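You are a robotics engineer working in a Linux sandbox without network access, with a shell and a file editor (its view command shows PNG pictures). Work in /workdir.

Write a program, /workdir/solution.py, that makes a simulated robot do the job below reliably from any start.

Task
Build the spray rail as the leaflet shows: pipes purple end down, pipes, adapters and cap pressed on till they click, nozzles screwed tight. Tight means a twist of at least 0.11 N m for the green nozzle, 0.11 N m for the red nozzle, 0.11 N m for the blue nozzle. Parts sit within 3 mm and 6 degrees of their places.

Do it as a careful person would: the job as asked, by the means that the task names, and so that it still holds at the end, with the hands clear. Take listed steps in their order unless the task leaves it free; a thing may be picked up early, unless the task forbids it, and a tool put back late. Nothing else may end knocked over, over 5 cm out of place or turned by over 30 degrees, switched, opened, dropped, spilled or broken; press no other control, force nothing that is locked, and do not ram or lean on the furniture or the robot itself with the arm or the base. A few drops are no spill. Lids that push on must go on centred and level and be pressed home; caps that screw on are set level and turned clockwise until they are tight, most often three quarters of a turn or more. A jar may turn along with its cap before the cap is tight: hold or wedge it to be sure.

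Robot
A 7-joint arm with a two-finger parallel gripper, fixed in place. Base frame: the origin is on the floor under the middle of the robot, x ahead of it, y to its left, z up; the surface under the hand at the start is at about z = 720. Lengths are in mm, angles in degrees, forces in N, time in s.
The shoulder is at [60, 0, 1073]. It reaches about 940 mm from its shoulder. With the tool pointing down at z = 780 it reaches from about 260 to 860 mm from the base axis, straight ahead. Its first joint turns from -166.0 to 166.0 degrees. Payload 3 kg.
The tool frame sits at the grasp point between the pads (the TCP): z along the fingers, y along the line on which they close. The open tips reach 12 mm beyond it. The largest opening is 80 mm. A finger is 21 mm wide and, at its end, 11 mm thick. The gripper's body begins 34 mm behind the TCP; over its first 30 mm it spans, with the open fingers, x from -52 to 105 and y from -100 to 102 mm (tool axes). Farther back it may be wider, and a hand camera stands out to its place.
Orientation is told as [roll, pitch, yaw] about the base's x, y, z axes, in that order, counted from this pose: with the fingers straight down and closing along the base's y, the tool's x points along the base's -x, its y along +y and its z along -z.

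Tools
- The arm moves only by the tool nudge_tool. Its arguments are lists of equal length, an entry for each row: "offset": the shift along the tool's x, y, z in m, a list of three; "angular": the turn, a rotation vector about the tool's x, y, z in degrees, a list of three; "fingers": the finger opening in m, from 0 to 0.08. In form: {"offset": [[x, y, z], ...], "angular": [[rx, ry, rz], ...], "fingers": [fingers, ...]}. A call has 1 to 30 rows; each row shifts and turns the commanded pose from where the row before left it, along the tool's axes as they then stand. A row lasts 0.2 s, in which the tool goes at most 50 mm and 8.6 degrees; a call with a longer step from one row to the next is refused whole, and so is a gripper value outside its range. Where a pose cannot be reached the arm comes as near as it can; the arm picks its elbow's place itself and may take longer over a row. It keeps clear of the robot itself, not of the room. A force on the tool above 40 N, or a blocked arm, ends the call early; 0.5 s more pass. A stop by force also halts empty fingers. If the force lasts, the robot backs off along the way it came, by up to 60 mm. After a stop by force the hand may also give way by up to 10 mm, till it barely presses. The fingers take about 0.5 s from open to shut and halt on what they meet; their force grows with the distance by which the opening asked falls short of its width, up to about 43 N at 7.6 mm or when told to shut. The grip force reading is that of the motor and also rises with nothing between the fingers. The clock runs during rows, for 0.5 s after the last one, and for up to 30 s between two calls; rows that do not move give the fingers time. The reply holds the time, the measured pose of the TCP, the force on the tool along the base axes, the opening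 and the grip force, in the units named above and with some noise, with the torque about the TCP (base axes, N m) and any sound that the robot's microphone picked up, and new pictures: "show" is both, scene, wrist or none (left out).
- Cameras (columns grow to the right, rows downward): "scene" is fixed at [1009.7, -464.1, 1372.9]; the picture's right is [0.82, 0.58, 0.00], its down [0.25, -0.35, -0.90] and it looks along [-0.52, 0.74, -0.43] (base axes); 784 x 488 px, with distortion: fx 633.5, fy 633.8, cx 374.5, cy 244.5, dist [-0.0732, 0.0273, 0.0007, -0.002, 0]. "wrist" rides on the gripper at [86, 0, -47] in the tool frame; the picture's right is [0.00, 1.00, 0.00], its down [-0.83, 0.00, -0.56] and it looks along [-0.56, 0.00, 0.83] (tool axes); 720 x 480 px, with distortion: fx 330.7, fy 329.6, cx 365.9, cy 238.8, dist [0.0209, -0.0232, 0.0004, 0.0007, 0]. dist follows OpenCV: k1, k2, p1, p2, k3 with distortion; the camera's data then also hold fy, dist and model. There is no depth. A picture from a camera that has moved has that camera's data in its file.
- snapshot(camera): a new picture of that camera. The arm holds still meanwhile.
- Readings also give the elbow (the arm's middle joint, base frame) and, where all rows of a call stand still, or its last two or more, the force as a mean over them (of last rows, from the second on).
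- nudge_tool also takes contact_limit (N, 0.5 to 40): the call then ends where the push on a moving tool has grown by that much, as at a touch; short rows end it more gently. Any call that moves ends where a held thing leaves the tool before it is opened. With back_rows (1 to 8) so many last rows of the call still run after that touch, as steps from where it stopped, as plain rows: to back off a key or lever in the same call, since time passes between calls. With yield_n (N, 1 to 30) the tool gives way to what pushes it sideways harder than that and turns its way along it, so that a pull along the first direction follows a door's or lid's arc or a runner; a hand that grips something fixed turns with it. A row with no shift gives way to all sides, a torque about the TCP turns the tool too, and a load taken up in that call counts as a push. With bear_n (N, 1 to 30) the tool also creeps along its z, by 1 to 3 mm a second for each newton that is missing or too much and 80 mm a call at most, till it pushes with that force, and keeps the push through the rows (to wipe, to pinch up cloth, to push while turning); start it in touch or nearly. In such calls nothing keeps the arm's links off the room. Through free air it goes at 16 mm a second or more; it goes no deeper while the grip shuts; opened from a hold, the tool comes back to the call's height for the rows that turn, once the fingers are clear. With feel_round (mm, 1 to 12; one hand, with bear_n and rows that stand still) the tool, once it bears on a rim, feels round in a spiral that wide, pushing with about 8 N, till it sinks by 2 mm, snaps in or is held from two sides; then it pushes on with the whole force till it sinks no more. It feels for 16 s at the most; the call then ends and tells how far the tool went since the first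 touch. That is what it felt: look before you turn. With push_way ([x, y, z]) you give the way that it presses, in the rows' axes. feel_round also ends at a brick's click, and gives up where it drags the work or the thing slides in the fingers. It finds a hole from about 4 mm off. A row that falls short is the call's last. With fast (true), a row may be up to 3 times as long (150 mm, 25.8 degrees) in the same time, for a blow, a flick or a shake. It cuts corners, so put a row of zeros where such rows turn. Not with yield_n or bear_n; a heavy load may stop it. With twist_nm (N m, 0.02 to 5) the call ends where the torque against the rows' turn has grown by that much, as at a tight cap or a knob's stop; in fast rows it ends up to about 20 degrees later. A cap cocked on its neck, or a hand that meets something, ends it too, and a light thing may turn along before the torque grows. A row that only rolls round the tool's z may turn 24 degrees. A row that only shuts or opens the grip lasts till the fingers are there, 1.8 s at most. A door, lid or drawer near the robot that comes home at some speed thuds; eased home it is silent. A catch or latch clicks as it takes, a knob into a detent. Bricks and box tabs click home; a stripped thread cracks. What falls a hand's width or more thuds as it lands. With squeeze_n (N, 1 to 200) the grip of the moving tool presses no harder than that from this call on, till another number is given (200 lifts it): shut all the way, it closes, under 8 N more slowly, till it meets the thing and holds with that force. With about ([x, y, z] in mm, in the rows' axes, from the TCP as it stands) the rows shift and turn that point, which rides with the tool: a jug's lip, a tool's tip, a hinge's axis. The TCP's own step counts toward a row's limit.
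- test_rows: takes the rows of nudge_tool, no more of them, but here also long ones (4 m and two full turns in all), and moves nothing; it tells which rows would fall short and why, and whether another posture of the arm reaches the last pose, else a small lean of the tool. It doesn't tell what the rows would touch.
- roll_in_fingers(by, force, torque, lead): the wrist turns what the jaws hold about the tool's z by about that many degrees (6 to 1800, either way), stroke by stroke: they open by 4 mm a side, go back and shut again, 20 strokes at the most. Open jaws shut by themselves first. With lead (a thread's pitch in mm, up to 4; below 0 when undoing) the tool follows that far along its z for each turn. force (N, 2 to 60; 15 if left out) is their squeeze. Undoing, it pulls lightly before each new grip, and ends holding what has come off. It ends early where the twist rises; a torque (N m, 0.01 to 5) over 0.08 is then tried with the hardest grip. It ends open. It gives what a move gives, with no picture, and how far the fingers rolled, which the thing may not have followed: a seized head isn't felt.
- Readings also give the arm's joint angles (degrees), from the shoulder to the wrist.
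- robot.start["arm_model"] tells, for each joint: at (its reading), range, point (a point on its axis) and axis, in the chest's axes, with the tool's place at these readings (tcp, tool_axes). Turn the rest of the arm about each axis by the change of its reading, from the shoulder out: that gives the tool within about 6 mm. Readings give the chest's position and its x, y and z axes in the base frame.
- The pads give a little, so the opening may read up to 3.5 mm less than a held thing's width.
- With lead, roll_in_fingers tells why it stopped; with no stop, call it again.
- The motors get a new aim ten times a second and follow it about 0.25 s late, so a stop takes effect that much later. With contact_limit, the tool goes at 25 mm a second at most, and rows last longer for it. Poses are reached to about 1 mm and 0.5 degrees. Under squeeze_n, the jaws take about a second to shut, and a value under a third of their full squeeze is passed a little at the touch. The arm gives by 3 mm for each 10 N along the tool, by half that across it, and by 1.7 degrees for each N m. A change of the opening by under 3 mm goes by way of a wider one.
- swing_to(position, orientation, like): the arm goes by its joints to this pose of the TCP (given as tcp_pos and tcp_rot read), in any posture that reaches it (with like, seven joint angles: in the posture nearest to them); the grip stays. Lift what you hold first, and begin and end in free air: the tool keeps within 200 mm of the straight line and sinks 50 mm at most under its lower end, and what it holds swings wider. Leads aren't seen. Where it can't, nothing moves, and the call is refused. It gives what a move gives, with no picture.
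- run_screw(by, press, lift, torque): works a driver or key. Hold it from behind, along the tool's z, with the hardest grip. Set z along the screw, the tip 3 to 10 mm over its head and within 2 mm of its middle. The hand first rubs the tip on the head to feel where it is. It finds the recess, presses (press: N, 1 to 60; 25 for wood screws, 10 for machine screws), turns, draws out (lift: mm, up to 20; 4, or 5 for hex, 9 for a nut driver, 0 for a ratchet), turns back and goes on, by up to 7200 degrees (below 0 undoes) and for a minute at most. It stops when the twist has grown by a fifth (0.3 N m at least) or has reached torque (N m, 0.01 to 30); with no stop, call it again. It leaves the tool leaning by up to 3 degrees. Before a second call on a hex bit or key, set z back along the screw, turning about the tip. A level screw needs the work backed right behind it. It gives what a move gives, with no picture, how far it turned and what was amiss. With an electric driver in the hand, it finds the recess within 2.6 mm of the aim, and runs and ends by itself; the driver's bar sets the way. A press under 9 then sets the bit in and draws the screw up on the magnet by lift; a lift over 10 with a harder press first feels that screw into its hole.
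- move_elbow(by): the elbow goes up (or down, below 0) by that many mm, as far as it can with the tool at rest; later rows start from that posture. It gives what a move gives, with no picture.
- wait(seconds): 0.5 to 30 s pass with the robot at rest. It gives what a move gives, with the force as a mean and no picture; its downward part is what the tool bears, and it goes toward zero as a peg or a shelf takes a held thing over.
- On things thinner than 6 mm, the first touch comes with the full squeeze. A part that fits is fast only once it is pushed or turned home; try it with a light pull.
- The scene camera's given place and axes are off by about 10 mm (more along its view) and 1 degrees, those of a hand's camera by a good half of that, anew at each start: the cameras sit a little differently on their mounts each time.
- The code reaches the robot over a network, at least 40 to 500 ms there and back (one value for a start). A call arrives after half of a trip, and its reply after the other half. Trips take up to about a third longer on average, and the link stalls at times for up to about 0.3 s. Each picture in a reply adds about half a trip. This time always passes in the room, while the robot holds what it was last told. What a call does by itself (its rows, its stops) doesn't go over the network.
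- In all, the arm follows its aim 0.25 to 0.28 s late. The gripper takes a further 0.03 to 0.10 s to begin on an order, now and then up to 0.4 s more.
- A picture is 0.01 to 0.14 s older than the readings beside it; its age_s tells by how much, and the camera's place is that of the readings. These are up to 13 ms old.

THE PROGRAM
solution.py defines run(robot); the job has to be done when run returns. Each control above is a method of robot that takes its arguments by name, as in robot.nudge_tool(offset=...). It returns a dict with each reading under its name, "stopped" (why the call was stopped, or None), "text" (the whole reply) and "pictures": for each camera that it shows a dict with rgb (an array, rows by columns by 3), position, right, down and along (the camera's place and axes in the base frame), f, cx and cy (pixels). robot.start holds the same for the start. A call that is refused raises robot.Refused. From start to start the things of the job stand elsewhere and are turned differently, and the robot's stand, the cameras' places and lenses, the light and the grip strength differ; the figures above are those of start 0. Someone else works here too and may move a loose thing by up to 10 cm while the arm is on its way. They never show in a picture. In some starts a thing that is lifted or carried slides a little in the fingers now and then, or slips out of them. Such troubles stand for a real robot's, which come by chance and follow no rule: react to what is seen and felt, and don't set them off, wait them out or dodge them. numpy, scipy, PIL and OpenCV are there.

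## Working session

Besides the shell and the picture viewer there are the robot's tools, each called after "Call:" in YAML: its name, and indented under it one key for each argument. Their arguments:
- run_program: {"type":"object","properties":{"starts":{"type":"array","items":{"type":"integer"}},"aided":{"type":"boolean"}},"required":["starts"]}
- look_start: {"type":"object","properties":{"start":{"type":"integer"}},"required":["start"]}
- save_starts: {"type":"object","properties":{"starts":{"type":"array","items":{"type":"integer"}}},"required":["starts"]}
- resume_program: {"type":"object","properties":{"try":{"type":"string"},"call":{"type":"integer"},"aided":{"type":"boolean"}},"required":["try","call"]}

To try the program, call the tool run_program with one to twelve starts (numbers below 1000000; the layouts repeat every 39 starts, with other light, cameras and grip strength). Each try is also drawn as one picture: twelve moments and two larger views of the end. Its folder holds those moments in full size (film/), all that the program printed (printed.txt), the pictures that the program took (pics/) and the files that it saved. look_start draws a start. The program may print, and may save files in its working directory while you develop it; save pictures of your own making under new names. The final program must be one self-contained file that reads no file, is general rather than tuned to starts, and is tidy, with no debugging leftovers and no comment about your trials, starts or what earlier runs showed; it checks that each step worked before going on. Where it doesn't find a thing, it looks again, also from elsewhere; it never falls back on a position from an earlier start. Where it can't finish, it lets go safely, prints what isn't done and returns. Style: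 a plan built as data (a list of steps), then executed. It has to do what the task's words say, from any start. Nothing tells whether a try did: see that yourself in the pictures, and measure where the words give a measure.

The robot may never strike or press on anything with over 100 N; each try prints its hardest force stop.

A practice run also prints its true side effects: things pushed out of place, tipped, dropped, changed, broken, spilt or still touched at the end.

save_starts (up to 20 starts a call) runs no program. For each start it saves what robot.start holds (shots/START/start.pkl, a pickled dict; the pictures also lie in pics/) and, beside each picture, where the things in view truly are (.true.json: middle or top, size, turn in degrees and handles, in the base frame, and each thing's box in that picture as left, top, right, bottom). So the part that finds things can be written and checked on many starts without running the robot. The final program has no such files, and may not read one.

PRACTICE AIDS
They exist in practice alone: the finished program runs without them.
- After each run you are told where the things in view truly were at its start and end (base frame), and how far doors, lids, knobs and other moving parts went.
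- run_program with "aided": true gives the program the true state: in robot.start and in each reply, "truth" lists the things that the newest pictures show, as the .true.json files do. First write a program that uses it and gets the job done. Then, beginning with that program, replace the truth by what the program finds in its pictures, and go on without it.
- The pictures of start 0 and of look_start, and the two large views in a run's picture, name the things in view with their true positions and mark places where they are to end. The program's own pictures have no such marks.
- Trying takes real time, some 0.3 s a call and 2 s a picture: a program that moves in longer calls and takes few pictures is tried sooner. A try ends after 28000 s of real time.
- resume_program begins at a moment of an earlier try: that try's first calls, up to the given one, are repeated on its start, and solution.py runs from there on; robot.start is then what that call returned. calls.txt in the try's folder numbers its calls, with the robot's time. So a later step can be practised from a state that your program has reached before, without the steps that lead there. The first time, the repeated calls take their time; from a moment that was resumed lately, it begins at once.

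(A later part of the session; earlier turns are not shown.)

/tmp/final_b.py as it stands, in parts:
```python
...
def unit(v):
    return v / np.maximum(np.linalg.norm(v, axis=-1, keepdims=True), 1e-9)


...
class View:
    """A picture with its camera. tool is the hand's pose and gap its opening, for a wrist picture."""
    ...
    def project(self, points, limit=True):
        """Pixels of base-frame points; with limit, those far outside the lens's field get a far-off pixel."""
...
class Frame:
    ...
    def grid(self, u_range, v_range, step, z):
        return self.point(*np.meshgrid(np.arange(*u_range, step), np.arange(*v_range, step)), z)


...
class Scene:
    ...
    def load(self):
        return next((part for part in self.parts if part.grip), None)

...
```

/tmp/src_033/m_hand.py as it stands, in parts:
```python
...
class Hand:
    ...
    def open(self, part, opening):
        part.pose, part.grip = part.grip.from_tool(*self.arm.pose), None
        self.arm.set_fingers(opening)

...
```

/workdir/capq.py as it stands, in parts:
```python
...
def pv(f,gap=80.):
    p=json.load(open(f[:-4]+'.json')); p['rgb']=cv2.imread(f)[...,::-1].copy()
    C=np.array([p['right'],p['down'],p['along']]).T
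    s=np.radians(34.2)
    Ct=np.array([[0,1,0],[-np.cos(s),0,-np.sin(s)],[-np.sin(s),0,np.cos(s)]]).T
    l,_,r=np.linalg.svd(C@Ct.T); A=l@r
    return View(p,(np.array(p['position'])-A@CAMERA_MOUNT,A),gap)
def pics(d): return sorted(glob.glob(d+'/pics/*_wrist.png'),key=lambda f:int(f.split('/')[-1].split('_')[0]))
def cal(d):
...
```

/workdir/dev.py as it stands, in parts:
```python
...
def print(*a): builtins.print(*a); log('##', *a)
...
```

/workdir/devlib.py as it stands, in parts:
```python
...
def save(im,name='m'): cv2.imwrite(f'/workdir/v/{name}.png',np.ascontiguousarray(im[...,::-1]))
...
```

View /workdir/runs/038_start3907/film.png

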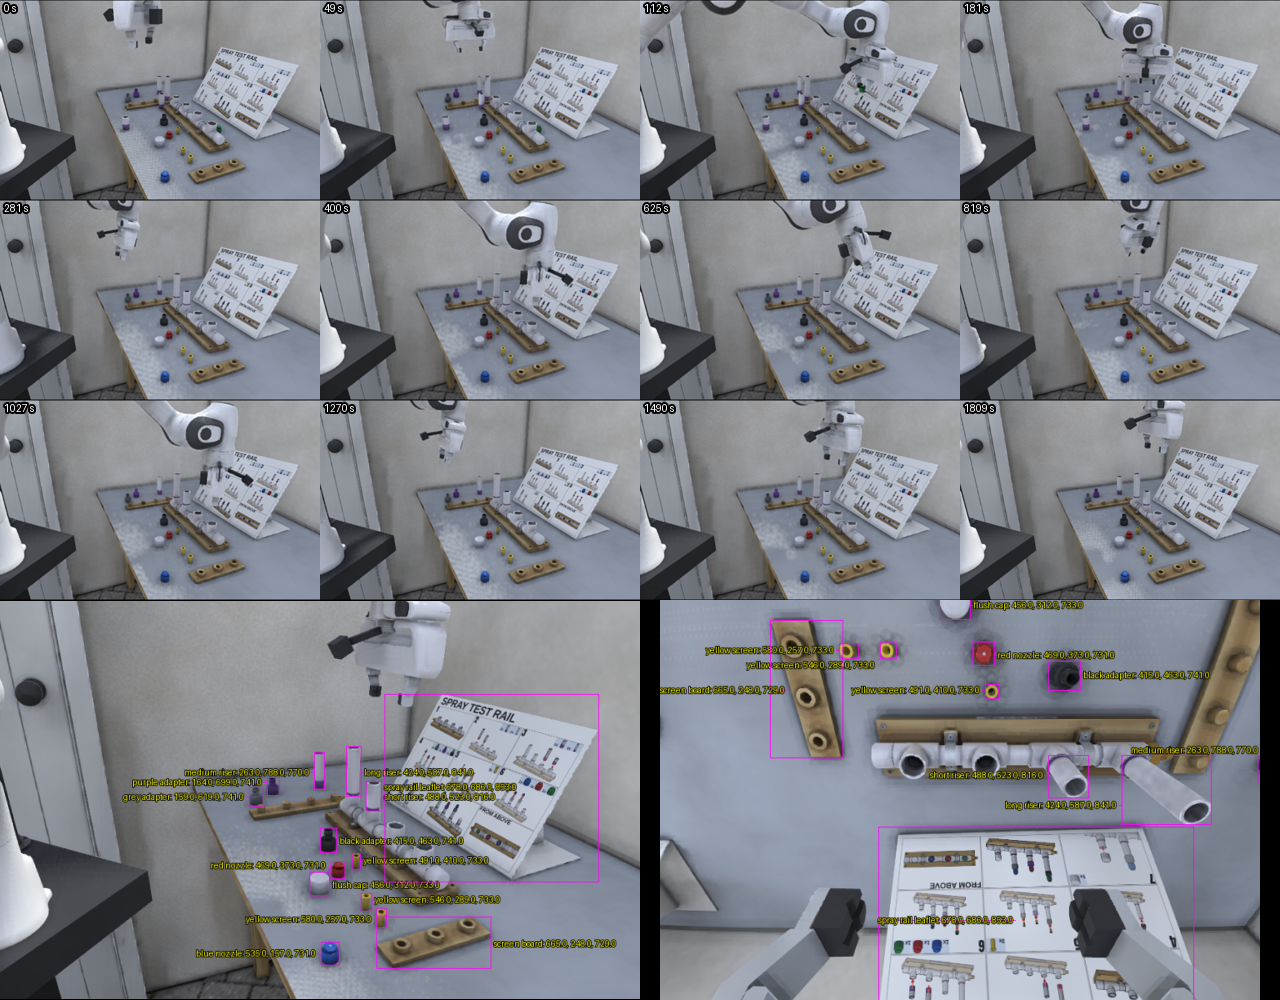

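```bash
cd /workdir; sed -n 1,400p runs/038_start3907/calls.txt | awk '{printf "%s:%s:%s ", $1,$2,substr($4,1,4)} END{print ""}' | cut -c1500-4800; ls runs/038_start3907/pics | grep png | tr '\n' ' ' | sed 's/_wrist.png//g'
```

```text
4.5:wait 112:204.8:snap 113:208.0:nudg 114:210.8:nudg 115:212.7:nudg 116:214.3:nudg 117:215.9:nudg 118:217.1:nudg 119:219.0:nudg 120:220.3:wait 121:220.6:snap 122:221.6:test 123:221.8:test 124:224.9:nudg 125:226.2:wait 126:226.4:snap 127:228.8:nudg 128:230.1:wait 129:230.3:snap 130:233.3:nudg 131:235.3:nudg 132:237.0:nudg 133:239.0:nudg 134:241.0:nudg 135:243.1:nudg 136:244.3:nudg 137:246.1:nudg 138:251.0:nudg 139:252.2:wait 140:252.5:snap 141:258.2:nudg 142:259.4:wait 143:259.7:snap 144:265.1:nudg 145:266.2:move 146:267.4:wait 147:267.7:snap 148:280.6:nudg 149:281.7:move 150:282.9:wait 151:283.2:snap 152:286.8:nudg 153:288.1:wait 154:288.3:snap 155:291.1:nudg 156:292.4:wait 157:292.6:snap 158:296.4:nudg 159:297.6:wait 160:297.9:snap 161:300.5:nudg 162:301.7:wait 163:302.0:snap 164:305.7:nudg 165:307.0:wait 166:307.2:snap 167:311.5:nudg 168:312.8:move 169:314.0:wait 170:314.3:snap 171:317.3:nudg 172:318.6:move 173:319.9:wait 174:320.1:snap 175:323.9:nudg 176:325.2:wait 177:325.4:snap 178:329.4:nudg 179:330.6:wait 180:330.9:snap 181:339.7:nudg 182:341.0:wait 183:341.2:snap 184:345.0:nudg 185:346.2:wait 186:346.5:snap 187:349.3:nudg 188:350.5:wait 189:350.8:snap 190:354.6:nudg 191:355.9:wait 192:356.1:snap 193:358.8:nudg 194:360.0:wait 195:360.3:snap 196:364.1:nudg 197:365.4:wait 198:365.6:snap 199:369.9:nudg 200:371.2:wait 201:371.4:snap 202:374.4:nudg 203:375.6:wait 204:375.9:snap 205:379.8:nudg 206:381.1:wait 207:381.3:snap 208:385.3:nudg 209:386.5:wait 210:386.8:snap 211:399.5:nudg 212:400.8:wait 213:401.1:snap 214:408.1:nudg 215:409.3:wait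 216:409.6:snap 217:412.3:nudg 218:413.5:wait 219:413.8:snap 220:419.4:nudg 221:420.6:wait 222:420.9:snap 223:426.3:nudg 224:427.5:wait 225:427.8:snap 226:440.4:nudg 227:441.7:wait 228:441.9:snap 229:445.5:nudg 230:446.7:wait 231:447.0:snap 232:449.7:nudg 233:450.9:wait 234:451.2:snap 235:454.9:nudg 236:456.2:wait 237:456.4:snap 238:459.1:nudg 239:460.4:wait 240:460.7:snap 241:464.5:nudg 242:465.8:wait 243:466.0:snap 244:470.3:nudg 245:471.6:wait 246:471.8:snap 247:474.8:nudg 248:476.1:wait 249:476.3:snap 250:480.1:nudg 251:481.4:wait 252:481.6:snap 253:485.7:nudg 254:487.0:wait 255:487.2:snap 256:501.1:nudg 257:502.4:wait 258:502.6:snap 259:506.5:nudg 260:507.7:wait 261:508.0:snap 262:510.8:nudg 263:512.0:wait 264:512.3:snap 265:516.1:nudg 266:517.4:wait 267:517.6:snap 268:520.4:nudg 269:521.6:wait 270:521.9:snap 271:525.8:nudg 272:527.0:wait 273:527.3:snap 274:531.6:nudg 275:532.8:wait 276:533.1:snap 277:536.2:nudg 278:537.4:wait 279:537.7:snap 280:541.5:nudg 281:542.7:wait 282:543.0:snap 283:546.9:nudg 284:548.2:wait 285:548.5:snap 286:561.4:nudg 287:563.4:nudg 288:567.3:nudg 289:568.5:wait 290:568.8:snap 291:574.4:nudg 292:575.7:wait 293:575.9:snap 294:581.3:nudg 295:582.6:wait 296:582.8:snap 297:592.5:nudg 298:593.6:move 299:594.9:wait 300:595.1:snap 301:598.7:nudg 302:599.9:wait 303:600.2:snap 304:602.9:nudg 305:604.1:wait 306:604.5:snap 307:608.3:nudg 308:609.6:wait 309:609.8:snap 310:612.4:nudg 311:613.7:wait 312:613.9:snap 313:617.7:nudg 314:619.0:wait 315:619.2:snap 316:623.4:nudg 317:624.7:move 318:626.0:wait 319:626.2:snap 320:629.1:nudg 321:630.4:wait 322:630.6:snap 323:634.4:nudg 324:635.6:wait 325:635.9:snap 326:639.8:nudg 327:641.1:wait 328:641.3:snap 329:651.8:nudg 330:653.0:wait 331:653
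000_scene.png 000 004 008 011 015 019 023 027 031 034 038 042 056 059 071 078 087 091 102 117 122 125 136 146 152 155 168 171 176 181 184 187 191 194 197 202 206 209 213 216 219 223 226 229 232 236 239 242 245 249 252 255 258 262 265 269 272 275 278 281 285 288 291 294 298 301 304 307 310 313 317 320 323 326 332 335 338 343 346 349 352 355 358 363 366 369 372 375 379 382 385 388 391 394 397 401 404 408 411 414 418 421 424 427 430 433 436 440 443 446 449 452 455 459 462 465 468 471 474 477 480 483 489 492 495 498 501 504 508 511 514 518 521 524 527 530 534 537 540 543 546 549 552 555 558 562 565 568 571 574 577 580 583 587 590 593 596 599 602 605 608 611 614 618 621 624 627 630 633 636 641 644 648 651 654 657 660 663 666 670 673 676 679 683 686 689 692 695 698 701 704 707 710 713 717 720 723 726 729 732 735 738 741 744 747 750 753 757 760 763 766 769 772 775 778 781 784 787 793 796 799 803 806 809 812 815 818 822 825 828 832 835 838 841 844 847 850 853 856 859 862 866 870 873 876 879 882 885 888 891 894 897 900 903 906 909 913 916 919 922 925 928 931 934 937 940 
```

```bash
cd /workdir && rm -f v/m.png && python3 -c "
import cv2,numpy as np,glob
d='runs/038_start3907'
ims=[]
for n in (59,71,78,136,146,152,155,168,171):
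    im=cv2.resize(cv2.imread(f'{d}/pics/{n:03d}_wrist.png'),(600,400),interpolation=cv2.INTER_AREA)
    cv2.putText(im,str(n),(3,20),0,0.7,(0,0,255),2)
    ims.append(im)
cv2.imwrite('v/m.png',np.vstack([np.hstack(ims[i:i+3]) for i in range(0,9,3)]))
"; ls runs/038_start3907/film; cat runs/038_start3907/pics/{152,155,168}_wrist.json | cut -c1-100
```

```text
00_0s.png
01_49s.png
02_112s.png
03_181s.png
04_281s.png
05_400s.png
06_625s.png
07_819s.png
08_1027s.png
09_1270s.png
10_1490s.png
11_1809s.png
{"position": [304.5, 283.9, 918.2], "right": [-0.9857, -0.1686, 0.0021], "down": [-0.1386, 0.8168, 0
```

View /workdir/v/m.png

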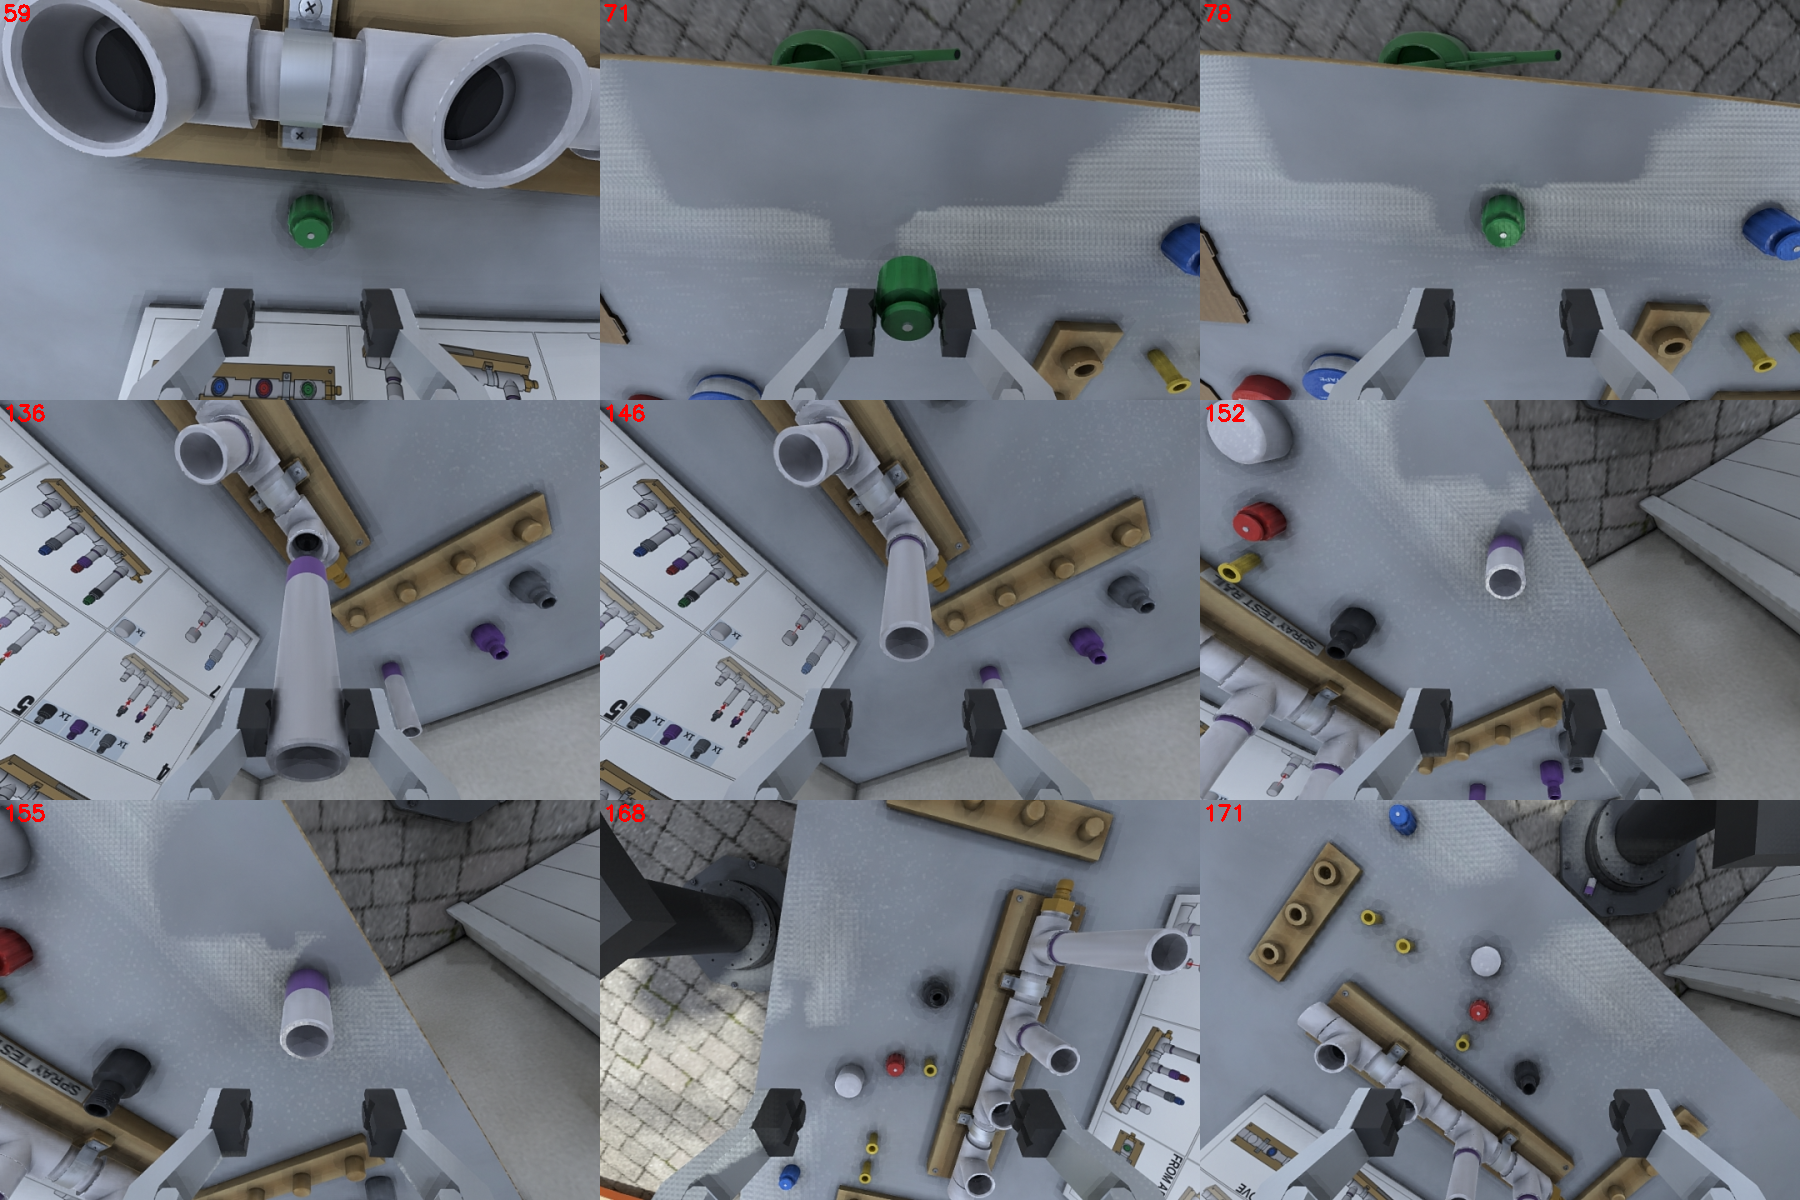

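```bash
cd /workdir && python3 - <<'EOF'
import json,numpy as np
for n in (155,168,171,176):
    p=json.load(open(f'runs/038_start3907/pics/{n}_wrist.json')); print(n,p['position'],p['along'])
EOF
for f in $(ls runs/0[123]*_start*/printed.txt); do if grep -q -E "left the tool|no longer in the fingers|left the fingers" $f; then echo $f $(grep -c -E "left the tool|no longer in the fingers|left the fingers" $f) $(tail -1 $f | cut -c1-60); fi; done; ls -d runs/0[23]*_start* | wc -l
```

```text
155 [305.5, 282.6, 864.5] [-0.0947, 0.5517, -0.8286]
168 [345.1, 463.2, 1050.5] [0.1781, -0.1078, -0.9781]
171 [431.2, 293.1, 1050.5] [0.0143, 0.2075, -0.9781]
176 [534.8, 453.9, 1049.2] [-0.1816, -0.0959, -0.9787]
runs/018_start0/printed.txt 1 Not done: second screen, third screen, red nozzle, blue nozz
runs/027_start9/printed.txt 1 Not done: stub pipe, medium riser, purple adapter, black ada
runs/029_start19/printed.txt 1 Not done: short riser, long riser, stub pipe, medium riser,
runs/031_start19/printed.txt 1 The spray rail is built.
runs/032_start48/printed.txt 1 The spray rail is built.
runs/033_start50/printed.txt 6 The spray rail is built.
runs/033_start51/printed.txt 1 The spray rail is built.
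runs/033_start53/printed.txt 3 The spray rail is built.
runs/033_start54/printed.txt 2 Not done: green nozzle, flush cap
runs/033_start55/printed.txt 3 Not done: first screen, second screen, third screen, red noz
runs/033_start56/printed.txt 2 The spray rail is built.
runs/034_start57/printed.txt 2 Not done: red nozzle, blue nozzle, green nozzle, flush cap
runs/034_start58/printed.txt 2 The spray rail is built.
runs/034_start59/printed.txt 4 Not done: grey adapter, first screen, second screen, third s
runs/034_start60/printed.txt 2 The spray rail is built.
runs/034_start61/printed.txt 5 The spray rail is built.
runs/034_start62/printed.txt 1 Not done: black adapter, grey adapter, first screen, second
runs/035_start63/printed.txt 6 The spray rail is built.
runs/035_start64/printed.txt 1 The spray rail is built.
runs/035_start65/printed.txt 4 Not done: grey adapter, first screen, second screen, third s
runs/035_start66/printed.txt 2 Not done: medium riser, purple adapter, black adapter, grey
runs/035_start67/printed.txt 4 The spray rail is built.
runs/035_start78/printed.txt 3 Not done: medium riser, purple adapter, black adapter, grey
runs/038_start3907/printed.txt 1 Not done: stub pipe, medium riser, purple adapter, black ada
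95
```

Call:
run_program:
  starts: [7802,7804,7806,7808,7810,7812,7815,7817,7820,7822]

```text
start 7802: the program ran to its end; ended at 1307 s after 762 calls; force stops 0; side effects: none; picture: runs/039_start7802/film.png
truly, at the start (base frame, mm): yellow screen middle [821.0, -45.0, 733.0], turned 131.0 degrees; yellow screen middle [502.0, -158.0, 733.0], turned 159.0 degrees; yellow screen middle [808.0, 3.0, 733.0], turned -93.0 degrees; long riser middle [730.0, 281.0, 792.0], turned -87.0 degrees; short riser middle [579.0, 206.0, 733.0], turned -172.0 degrees; medium riser middle [515.0, 383.0, 770.0], turned 164.0 degrees; stub pipe middle [815.0, 227.0, 746.0], turned -101.0 degrees; black adapter middle [538.0, -108.0, 741.0], turned 70.0 degrees; purple adapter middle [520.0, 153.0, 741.0], turned -10.0 degrees; grey adapter middle [470.0, -60.0, 741.0], turned 68.0 degrees; green nozzle middle [644.0, -89.0, 731.0], turned 59.0 degrees; red nozzle middle [573.0, -31.0, 731.0], turned 25.0 degrees; blue nozzle middle [622.0, 109.0, 731.0], turned 5.0 degrees; flush cap middle [593.0, -100.0, 733.0], turned -96.0 degrees
truly, at the end (base frame, mm): long riser middle [715.0, 115.0, 841.0], turned -115.0 degrees; short riser middle [715.0, 25.0, 816.0], turned -85.0 degrees; medium riser middle [715.0, -65.0, 828.0], turned 115.0 degrees; stub pipe middle [715.0, -155.0, 804.0], turned -41.0 degrees; black adapter middle [715.0, 115.0, 906.0], turned 92.0 degrees; purple adapter middle [715.0, 25.0, 856.0], turned -20.0 degrees; grey adapter middle [715.0, -65.0, 881.0], turned 64.0 degrees; green nozzle middle [715.0, 115.0, 928.0], turned 74.0 degrees; red nozzle middle [715.0, 25.0, 878.0], turned -11.0 degrees; blue nozzle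 middle [715.0, -65.0, 903.0], turned 4.0 degrees; flush cap middle [715.0, -155.0, 824.0], turned -56.0 degrees; screen board middle [645.0, -295.0, 729.0], turned -90.0 degrees; spray rail leaflet middle [979.0, 31.0, 853.0], turned -84.0 degrees
The spray rail is built.

start 7804: the program ran to its end; ended at 1130 s after 717 calls; force stops 0; side effects: none; picture: runs/039_start7804/film.png
truly, at the start (base frame, mm): yellow screen middle [418.0, 321.0, 733.0], turned 154.0 degrees; yellow screen middle [515.0, 423.0, 733.0], turned 144.0 degrees; yellow screen middle [478.0, 166.0, 741.0], turned -47.0 degrees; long riser middle [292.0, 734.0, 792.0], turned -39.0 degrees; short riser middle [177.0, 720.0, 757.0], turned 94.0 degrees; medium riser middle [269.0, 445.0, 770.0], turned 160.0 degrees; stub pipe middle [191.0, 489.0, 746.0], turned 117.0 degrees; black adapter middle [472.0, 563.0, 741.0], turned 149.0 degrees; purple adapter middle [228.0, 322.0, 741.0], turned -105.0 degrees; grey adapter middle [26.0, 528.0, 741.0], turned -75.0 degrees; green nozzle middle [364.0, 370.0, 731.0], turned -75.0 degrees; red nozzle middle [288.0, 249.0, 731.0], turned 32.0 degrees; blue nozzle middle [373.0, 222.0, 731.0], turned -171.0 degrees; flush cap middle [685.0, 277.0, 733.0], turned 170.0 degrees; peg board middle [232.0, 660.0, 733.0], turned -39.0 degrees
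truly, at the end (base frame, mm): long riser middle [283.0, 587.0, 841.0], turned -54.0 degrees; short riser middle [346.0, 523.0, 816.0], turned 64.0 degrees; medium riser middle [410.0, 460.0, 828.0], turned 160.0 degrees; stub pipe middle [474.0, 396.0, 804.0], turned 87.0 degrees; black adapter middle [283.0, 587.0, 906.0], turned -136.0 degrees; purple adapter middle [346.0, 523.0, 856.0], turned -122.0 degrees; grey adapter middle [410.0, 460.0, 881.0], turned -120.0 degrees; green nozzle middle [283.0, 587.0, 928.0], turned -55.0 degrees; red nozzle middle [346.0, 523.0, 878.0], turned 8.0 degrees; blue nozzle middle [410.0, 460.0, 903.0], turned 180.0 degrees; flush cap middle [474.0, 396.0, 824.0], turned -150.0 degrees; spray rail leaflet middle [584.0, 654.0, 853.0], turned -44.0 degrees; screen board middle [530.0, 227.0, 729.0], turned -56.0 degrees
truly, parts that move: brown mailer left inner wall turns from 90 (shut) to 0 (open) degrees: 0 at the start, 0 to 0 on the way, 0 at the end
The spray rail is built.

start 7806: the program ran to its end; ended at 1472 s after 803 calls; force stops 0; side effects: none; picture: runs/039_start7806/film.png
truly, at the start (base frame, mm): yellow screen middle [291.0, 338.0, 733.0], turned -105.0 degrees; yellow screen middle [413.0, 609.0, 733.0], turned -58.0 degrees; yellow screen middle [422.0, 533.0, 733.0], turned 111.0 degrees; long riser middle [110.0, 765.0, 792.0], turned -58.0 degrees; short riser middle [349.0, 632.0, 757.0], turned -22.0 degrees; medium riser middle [109.0, 629.0, 770.0], turned -59.0 degrees; stub pipe middle [56.0, 614.0, 746.0], turned -147.0 degrees; black adapter middle [234.0, 274.0, 741.0], turned -144.0 degrees; purple adapter middle [177.0, 838.0, 741.0], turned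 -130.0 degrees; grey adapter middle [174.0, 467.0, 741.0], turned -27.0 degrees; green nozzle middle [196.0, 404.0, 731.0], turned 137.0 degrees; red nozzle middle [316.0, 402.0, 731.0], turned -125.0 degrees; blue nozzle middle [491.0, 505.0, 731.0], turned 84.0 degrees; flush cap middle [425.0, 387.0, 733.0], turned 173.0 degrees
truly, at the end (base frame, mm): long riser middle [212.0, 658.0, 841.0], turned -69.0 degrees; short riser middle [276.0, 594.0, 816.0], turned 8.0 degrees; medium riser middle [339.0, 530.0, 828.0], turned -109.0 degrees; stub pipe middle [403.0, 467.0, 804.0], turned 122.0 degrees; black adapter middle [212.0, 658.0, 906.0], turned -133.0 degrees; purple adapter middle [276.0, 594.0, 856.0], turned -39.0 degrees; grey adapter middle [339.0, 530.0, 881.0], turned -45.0 degrees; green nozzle middle [212.0, 658.0, 928.0], turned 103.0 degrees; red nozzle middle [276.0, 594.0, 878.0], turned -122.0 degrees; blue nozzle middle [339.0, 530.0, 903.0], turned 110.0 degrees; flush cap middle [403.0, 467.0, 824.0], turned 174.0 degrees; screen board middle [452.0, 318.0, 729.0], turned -45.0 degrees; spray rail leaflet middle [477.0, 726.0, 853.0], turned -43.0 degrees
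truly, parts that move: brown mailer left inner wall turns from 90 (shut) to 0 (open) degrees: 0 at the start, 0 to 0 on the way, 0 at the end
The spray rail is built.

start 7808: the program ran to its end; ended at 1031 s after 695 calls; force stops 0; side effects: none; picture: runs/039_start7808/film.png
truly, at the start (base frame, mm): yellow screen middle [613.0, 341.0, 733.0], turned -76.0 degrees; yellow screen middle [355.0, 361.0, 733.0], turned 102.0 degrees; yellow screen middle [498.0, 547.0, 733.0], turned 22.0 degrees; long riser middle [237.0, 820.0, 792.0], turned -45.0 degrees; short riser middle [342.0, 418.0, 757.0], turned -174.0 degrees; medium riser middle [115.0, 597.0, 770.0], turned 161.0 degrees; stub pipe middle [397.0, 640.0, 746.0], turned -40.0 degrees; black adapter middle [77.0, 464.0, 741.0], turned 7.0 degrees; purple adapter middle [-32.0, 695.0, 741.0], turned -88.0 degrees; grey adapter middle [201.0, 610.0, 741.0], turned -123.0 degrees; green nozzle middle [534.0, 213.0, 731.0], turned -7.0 degrees; red nozzle middle [210.0, 390.0, 731.0], turned -121.0 degrees; blue nozzle middle [160.0, 416.0, 731.0], turned 96.0 degrees; flush cap middle [422.0, 380.0, 733.0], turned -15.0 degrees; peg board middle [168.0, 753.0, 733.0], turned -45.0 degrees; screen board middle [523.0, 318.0, 729.0], turned -45.0 degrees
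truly, at the end (base frame, mm): long riser middle [283.0, 658.0, 841.0], turned -5.0 degrees; short riser middle [346.0, 594.0, 816.0], turned -164.0 degrees; medium riser middle [410.0, 530.0, 828.0], turned 131.0 degrees; stub pipe middle [474.0, 467.0, 804.0], turned 11.0 degrees; black adapter middle [283.0, 658.0, 906.0], turned -13.0 degrees; purple adapter middle [346.0, 594.0, 856.0], turned -122.0 degrees; grey adapter middle [410.0, 530.0, 881.0], turned -90.0 degrees; green nozzle middle [283.0, 658.0, 928.0], turned 5.0 degrees; red nozzle middle [346.0, 594.0, 878.0], turned -152.0 degrees; blue nozzle middle [410.0, 530.0, 903.0], turned 43.0 degrees; flush cap middle [474.0, 467.0, 824.0], turned 6.0 degrees; screen board middle [523.0, 318.0, 729.0], turned -45.0 degrees; spray rail leaflet middle [494.0, 796.0, 853.0], turned -41.0 degrees
stub pipe: something has been moved
The spray rail is built.

start 7810: the program ran to its end; ended at 1356 s after 769 calls; force stops 0; side effects: none; picture: runs/039_start7810/film.png
truly, at the start (base frame, mm): yellow screen middle [374.0, 611.0, 733.0], turned -53.0 degrees; yellow screen middle [579.0, 325.0, 733.0], turned -100.0 degrees; yellow screen middle [584.0, 402.0, 733.0], turned -168.0 degrees; long riser middle [331.0, 781.0, 792.0], turned -46.0 degrees; short riser middle [143.0, 591.0, 757.0], turned 86.0 degrees; medium riser middle [388.0, 835.0, 770.0], turned -45.0 degrees; stub pipe middle [225.0, 510.0, 746.0], turned 11.0 degrees; black adapter middle [477.0, 296.0, 741.0], turned 79.0 degrees; purple adapter middle [417.0, 520.0, 741.0], turned -124.0 degrees; grey adapter middle [504.0, 477.0, 741.0], turned 130.0 degrees; green nozzle middle [323.0, 543.0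, 731.0], turned 39.0 degrees; red nozzle middle [652.0, 391.0, 731.0], turned 173.0 degrees; blue nozzle middle [412.0, 450.0, 731.0], turned 114.0 degrees; flush cap middle [814.0, 326.0, 733.0], turned -48.0 degrees
truly, at the end (base frame, mm): long riser middle [424.0, 658.0, 841.0], turned 5.0 degrees; short riser middle [488.0, 594.0, 816.0], turned 55.0 degrees; medium riser middle [551.0, 530.0, 828.0], turned 15.0 degrees; stub pipe middle [615.0, 467.0, 804.0], turned -18.0 degrees; black adapter middle [424.0, 658.0, 906.0], turned 86.0 degrees; purple adapter middle [488.0, 594.0, 856.0], turned -52.0 degrees; grey adapter middle [551.0, 530.0, 881.0], turned 150.0 degrees; green nozzle middle [424.0, 658.0, 928.0], turned 3.0 degrees; red nozzle middle [488.0, 594.0, 878.0], turned 112.0 degrees; blue nozzle middle [551.0, 530.0, 903.0], turned 59.0 degrees; flush cap middle [615.0, 467.0, 824.0], turned 12.0 degrees; spray rail leaflet middle [719.0, 717.0, 853.0], turned -44.0 degrees; screen board middle [665.0, 318.0, 729.0], turned -45.0 degrees
The spray rail is built.

start 7812: the program ran to its end; ended at 1055 s after 712 calls; force stops 0; side effects: none; picture: runs/039_start7812/film.png
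truly, at the start (base frame, mm): yellow screen middle [511.0, 144.0, 733.0], turned 15.0 degrees; yellow screen middle [379.0, 248.0, 733.0], turned -179.0 degrees; yellow screen middle [450.0, 330.0, 733.0], turned 12.0 degrees; long riser middle [297.0, 725.0, 792.0], turned -24.0 degrees; short riser middle [422.0, 406.0, 757.0], turned -77.0 degrees; medium riser middle [380.0, 327.0, 770.0], turned 64.0 degrees; stub pipe middle [311.0, 347.0, 746.0], turned -43.0 degrees; black adapter middle [312.0, 415.0, 741.0], turned -131.0 degrees; purple adapter middle [328.0, 511.0, 741.0], turned -45.0 degrees; grey adapter middle [135.0, 458.0, 741.0], turned 84.0 degrees; green nozzle middle [205.0, 386.0, 731.0], turned -59.0 degrees; red nozzle middle [739.0, 383.0, 731.0], turned -56.0 degrees; blue nozzle middle [552.0, 66.0, 731.0], turned -120.0 degrees; flush cap middle [498.0, 270.0, 733.0], turned -114.0 degrees; screen board middle [629.0, 212.0, 729.0], turned -45.0 degrees
truly, at the end (base frame, mm): long riser middle [389.0, 552.0, 841.0], turned -44.0 degrees; short riser middle [452.0, 488.0, 816.0], turned -67.0 degrees; medium riser middle [516.0, 424.0, 828.0], turned 64.0 degrees; stub pipe middle [580.0, 361.0, 804.0], turned -92.0 degrees; black adapter middle [389.0, 552.0, 906.0], turned -125.0 degrees; purple adapter middle [452.0, 488.0, 856.0], turned -1.0 degrees; grey adapter middle [516.0, 424.0, 881.0], turned 36.0 degrees; green nozzle middle [389.0, 552.0, 928.0], turned -89.0 degrees; red nozzle middle [452.0, 488.0, 878.0], turned -67.0 degrees; blue nozzle middle [516.0, 424.0, 903.0], turned -113.0 degrees; flush cap middle [580.0, 361.0, 824.0], turned -67.0 degrees; screen board middle [629.0, 212.0, 729.0], turned -45.0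 degrees; spray rail leaflet middle [560.0, 708.0, 853.0], turned -45.0 degrees
flush cap: something has been moved
The spray rail is built.

start 7815: the program ran to its end; ended at 1249 s after 750 calls; force stops 0; side effects: none; picture: runs/039_start7815/film.png
truly, at the start (base frame, mm): yellow screen middle [415.0, 373.0, 733.0], turned -176.0 degrees; yellow screen middle [471.0, 313.0, 733.0], turned -171.0 degrees; yellow screen middle [772.0, 301.0, 733.0], turned -8.0 degrees; long riser middle [327.0, 706.0, 792.0], turned -35.0 degrees; short riser middle [258.0, 781.0, 757.0], turned -176.0 degrees; medium riser middle [178.0, 798.0, 770.0], turned -59.0 degrees; stub pipe middle [500.0, 393.0, 746.0], turned 69.0 degrees; black adapter middle [491.0, 619.0, 741.0], turned 136.0 degrees; purple adapter middle [357.0, 452.0, 741.0], turned -21.0 degrees; grey adapter middle [541.0, 338.0, 741.0], turned 25.0 degrees; green nozzle middle [612.0, 361.0, 731.0], turned 156.0 degrees; red nozzle middle [647.0, 180.0, 731.0], turned 12.0 degrees; blue nozzle middle [410.0, 516.0, 731.0], turned 140.0 degrees; flush cap middle [668.0, 493.0, 733.0], turned -85.0 degrees; peg board middle [272.0, 627.0, 733.0], turned -35.0 degrees
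truly, at the end (base frame, mm): long riser middle [389.0, 622.0, 841.0], turned -34.0 degrees; short riser middle [453.0, 559.0, 816.0], turned 175.0 degrees; medium riser middle [516.0, 495.0, 828.0], turned 132.0 degrees; stub pipe middle [580.0, 431.0, 804.0], turned 90.0 degrees; black adapter middle [389.0, 622.0, 906.0], turned -151.0 degrees; purple adapter middle [453.0, 559.0, 856.0], turned -18.0 degrees; grey adapter middle [516.0, 495.0, 881.0], turned 33.0 degrees; green nozzle middle [389.0, 622.0, 928.0], turned 93.0 degrees; red nozzle middle [453.0, 559.0, 878.0], turned 17.0 degrees; blue nozzle middle [516.0, 495.0, 903.0], turned -16.0 degrees; flush cap middle [580.0, 431.0, 824.0], turned -55.0 degrees; screen board middle [629.0, 283.0, 729.0], turned -45.0 degrees; spray rail leaflet middle [577.0, 780.0, 853.0], turned -57.0 degrees
truly, parts that move: brown mailer left inner wall turns from 90 (shut) to 0 (open) degrees: 0 at the start, 0 to 0 on the way, 0 at the end
The spray rail is built.

start 7817: the program ran to its end; ended at 981 s after 686 calls; force stops 0; side effects: none; picture: runs/039_start7817/film.png
truly, at the start (base frame, mm): yellow screen middle [647.0, 282.0, 733.0], turned -58.0 degrees; yellow screen middle [448.0, 247.0, 733.0], turned 83.0 degrees; yellow screen middle [437.0, 385.0, 733.0], turned 137.0 degrees; long riser middle [222.0, 739.0, 792.0], turned -53.0 degrees; short riser middle [383.0, 452.0, 757.0], turned 86.0 degrees; medium riser middle [446.0, 576.0, 770.0], turned -60.0 degrees; stub pipe middle [219.0, 618.0, 746.0], turned -97.0 degrees; black adapter middle [258.0, 395.0, 741.0], turned 37.0 degrees; purple adapter middle [335.0, 501.0, 741.0], turned -4.0 degrees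; grey adapter middle [359.0, 394.0, 741.0], turned 26.0 degrees; green nozzle middle [397.0, 319.0, 731.0], turned 32.0 degrees; red nozzle middle [606.0, 205.0, 731.0], turned 143.0 degrees; blue nozzle middle [510.0, 313.0, 731.0], turned -66.0 degrees; flush cap middle [553.0, 371.0, 733.0], turned 112.0 degrees; screen board middle [559.0, 283.0, 729.0], turned -45.0 degrees
truly, at the end (base frame, mm): long riser middle [318.0, 622.0, 841.0], turned -63.0 degrees; short riser middle [382.0, 559.0, 816.0], turned 96.0 degrees; medium riser middle [445.0, 495.0, 828.0], turned 50.0 degrees; stub pipe middle [509.0, 431.0, 804.0], turned -38.0 degrees; black adapter middle [318.0, 622.0, 906.0], turned 23.0 degrees; purple adapter middle [382.0, 559.0, 856.0], turned 52.0 degrees; grey adapter middle [445.0, 495.0, 881.0], turned 23.0 degrees; green nozzle middle [318.0, 622.0, 928.0], turned 23.0 degrees; red nozzle middle [382.0, 559.0, 878.0], turned 153.0 degrees; blue nozzle middle [446.0, 495.0, 903.0], turned -125.0 degrees; flush cap middle [509.0, 431.0, 824.0], turned 82.0 degrees; screen board middle [559.0, 283.0, 729.0], turned -45.0 degrees; spray rail leaflet middle [549.0, 734.0, 853.0], turned -50.0 degrees
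The spray rail is built.

start 7820: the program ran to its end; ended at 1424 s after 771 calls; force stops 0; side effects: none; picture: runs/039_start7820/film.png
truly, at the start (base frame, mm): yellow screen middle [372.0, 430.0, 733.0], turned -58.0 degrees; yellow screen middle [338.0, 257.0, 733.0], turned -149.0 degrees; yellow screen middle [204.0, 342.0, 733.0], turned 106.0 degrees; long riser middle [124.0, 768.0, 792.0], turned -45.0 degrees; short riser middle [63.0, 535.0, 757.0], turned -128.0 degrees; medium riser middle [73.0, 461.0, 770.0], turned 95.0 degrees; stub pipe middle [58.0, 606.0, 746.0], turned -171.0 degrees; black adapter middle [269.0, 234.0, 741.0], turned -146.0 degrees; purple adapter middle [-48.0, 723.0, 741.0], turned -154.0 degrees; grey adapter middle [34.0, 802.0, 741.0], turned -145.0 degrees; green nozzle middle [232.0, 557.0, 731.0], turned -25.0 degrees; red nozzle middle [447.0, 185.0, 731.0], turned -70.0 degrees; blue nozzle middle [537.0, 441.0, 731.0], turned -66.0 degrees; flush cap middle [548.0, 252.0, 733.0], turned 123.0 degrees; screen board middle [453.0, 318.0, 729.0], turned -45.0 degrees; spray rail leaflet middle [378.0, 772.0, 853.0], turned -44.0 degrees
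truly, at the end (base frame, mm): long riser middle [212.0, 658.0, 841.0], turned -55.0 degrees; short riser middle [276.0, 594.0, 816.0], turned -77.0 degrees; medium riser middle [339.0, 530.0, 828.0], turned 75.0 degrees; stub pipe middle [403.0, 467.0, 804.0], turned 148.0 degrees; black adapter middle [212.0, 658.0, 906.0], turned -123.0 degrees; purple adapter middle [276.0, 594.0, 856.0], turned 151.0 degrees; grey adapter middle [339.0, 530.0, 881.0], turned -143.0 degrees; green nozzle middle [212.0, 658.0, 928.0], turned -158.0 degrees; red nozzle middle [276.0, 594.0, 878.0], turned -75.0 degrees; blue nozzle middle [339.0, 530.0, 903.0], turned -38.0 degrees; flush cap middle [403.0, 467.0, 824.0], turned 162.0 degrees; screen board middle [453.0, 318.0, 729.0], turned -45.0 degrees; spray rail leaflet middle [378.0, 772.0, 853.0], turned -44.0 degrees
truly, parts that move: brown mailer left inner wall turns from 90 (shut) to 0 (open) degrees: 0 at the start, 0 to 0 on the way, 0 at the end; brown mailer left wall top turns from 90 (shut) to 0 (open) degrees: 0 at the start, 0 to 0 on the way, 0 at the end
second screen: something has been moved
The spray rail is built.

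start 7822: the program ran to its end; ended at 1308 s after 717 calls; force stops 0; side effects: none; picture: runs/039_start7822/film.png
truly, at the start (base frame, mm): yellow screen middle [534.0, 406.0, 733.0], turned -65.0 degrees; yellow screen middle [384.0, 414.0, 733.0], turned -166.0 degrees; yellow screen middle [632.0, 478.0, 733.0], turned 84.0 degrees; long riser middle [274.0, 785.0, 792.0], turned -60.0 degrees; short riser middle [295.0, 632.0, 757.0], turned -180.0 degrees; medium riser middle [220.0, 618.0, 770.0], turned 68.0 degrees; stub pipe middle [127.0, 529.0, 746.0], turned -126.0 degrees; black adapter middle [418.0, 716.0, 741.0], turned 23.0 degrees; purple adapter middle [441.0, 426.0, 741.0], turned 17.0 degrees; grey adapter middle [575.0, 526.0, 741.0], turned -113.0 degrees; green nozzle middle [699.0, 467.0, 731.0], turned 30.0 degrees; red nozzle middle [534.0, 343.0, 731.0], turned 86.0 degrees; blue nozzle middle [181.0, 579.0, 731.0], turned 155.0 degrees; flush cap middle [289.0, 488.0, 733.0], turned 89.0 degrees; screen board middle [594.0, 318.0, 729.0], turned -45.0 degrees
truly, at the end (base frame, mm): long riser middle [354.0, 658.0, 841.0], turned -30.0 degrees; short riser middle [417.0, 594.0, 816.0], turned -119.0 degrees; medium riser middle [481.0, 530.0, 828.0], turned 54.0 degrees; stub pipe middle [544.0, 467.0, 804.0], turned -136.0 degrees; black adapter middle [354.0, 658.0, 906.0], turned -104.0 degrees; purple adapter middle [417.0, 594.0, 856.0], turned 52.0 degrees; grey adapter middle [481.0, 530.0, 881.0], turned -59.0 degrees; green nozzle middle [354.0, 658.0, 928.0], turned 58.0 degrees; red nozzle middle [417.0, 594.0, 878.0], turned 36.0 degrees; blue nozzle middle [481.0, 530.0, 903.0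], turned 105.0 degrees; flush cap middle [544.0, 467.0, 824.0], turned 89.0 degrees; screen board middle [594.0, 318.0, 729.0], turned -45.0 degrees; spray rail leaflet middle [611.0, 736.0, 853.0], turned -48.0 degrees
truly, parts that move: brown mailer left inner wall turns from 90 (shut) to 0 (open) degrees: 0 at the start, 0 to 0 on the way, 0 at the end
The spray rail is built.
```

```bash
cd /workdir && rm -f v/m.png v/m2.png && cat > endq.py <<'EOF'
from capq import *
S={7802:((715,115),(715,-155)),7804:((283,587),(474,396)),7806:((212,658),(403,467)),7808:((283,658),(474,467)),7810:((424,658),(615,467)),7812:((389,552),(580,361)),7815:((389,622),(580,431)),7817:((318,622),(509,431)),7820:((212,658),(403,467)),7822:((354,658),(544,467))}
ends=[];scr=[]
def crop(v,c,half,size):
    k=size/(2*half); M=np.array([[k,0,size/2-k*c[0]],[0,k,size/2-k*c[1]]]); return cv2.warpAffine(v.rgb,M,(size,size),flags=cv2.INTER_CUBIC)
for s,(a,b) in S.items():
    d=f'runs/039_start{s}'; a,b=np.array(a,float),np.array(b,float)
    p=json.load(open(d+'/pics/000_scene.json')); p['rgb']=cv2.imread(sorted(glob.glob(d+'/film/11_*'))[0])[...,::-1].copy()
    sc=p['rgb'].shape[1]/784; p['rgb']=cv2.resize(p['rgb'],(784,488)); v=View(p)
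    px=v.project(np.array([[*a,950],[*a,740],[*b,850],[*b,740]],float)); im=crop(v,(px.max(0)+px.min(0))/2,np.ptp(px,axis=0).max()/2+18,380)
    cv2.putText(im,str(s),(3,20),0,0.7,(255,0,0),2); ends.append(im)
    row=[]
    fs=pics(d); J=[json.load(open(f[:-4]+'.json')) for f in fs]
    for i,z in enumerate((927,877,902)):
        top=np.r_[a+(b-a)*i/3,z]
        near=[f for f,j in zip(fs,J) if np.linalg.norm(np.array(j['position'])-top)<185 and np.degrees(np.arccos(unit(top-j['position'])@j['along']))<28]
        got=None
        for f in near:
            w=pv(f); c=w.project(top[None])[0]; x,y=c.round().astype(int); q=w.rgb[max(y-28,0):y+28,max(x-28,0):x+28].astype(int)
            if q.size and ((q[...,0]>q[...,2]+60)&(q[...,1]>q[...,2]+50)&(q[...,1]>0.8*q[...,0])).sum()>60: got=(w,c)
        row.append(crop(got[0],got[1],70,170) if got else np.zeros((170,170,3),np.uint8))
    cv2.putText(row[0],str(s),(3,16),0,0.55,(255,0,0),2); scr.append(np.vstack(row))
save(grid(ends,5)); save(np.hstack(scr),'m2')
EOF
python3 endq.py
```

```text
/workdir/endq.py:16: RuntimeWarning: invalid value encountered in arccos
  near=[f for f,j in zip(fs,J) if np.linalg.norm(np.array(j['position'])-top)<185 and np.degrees(np.arccos(unit(top-j['position'])@j['along']))<28]
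```

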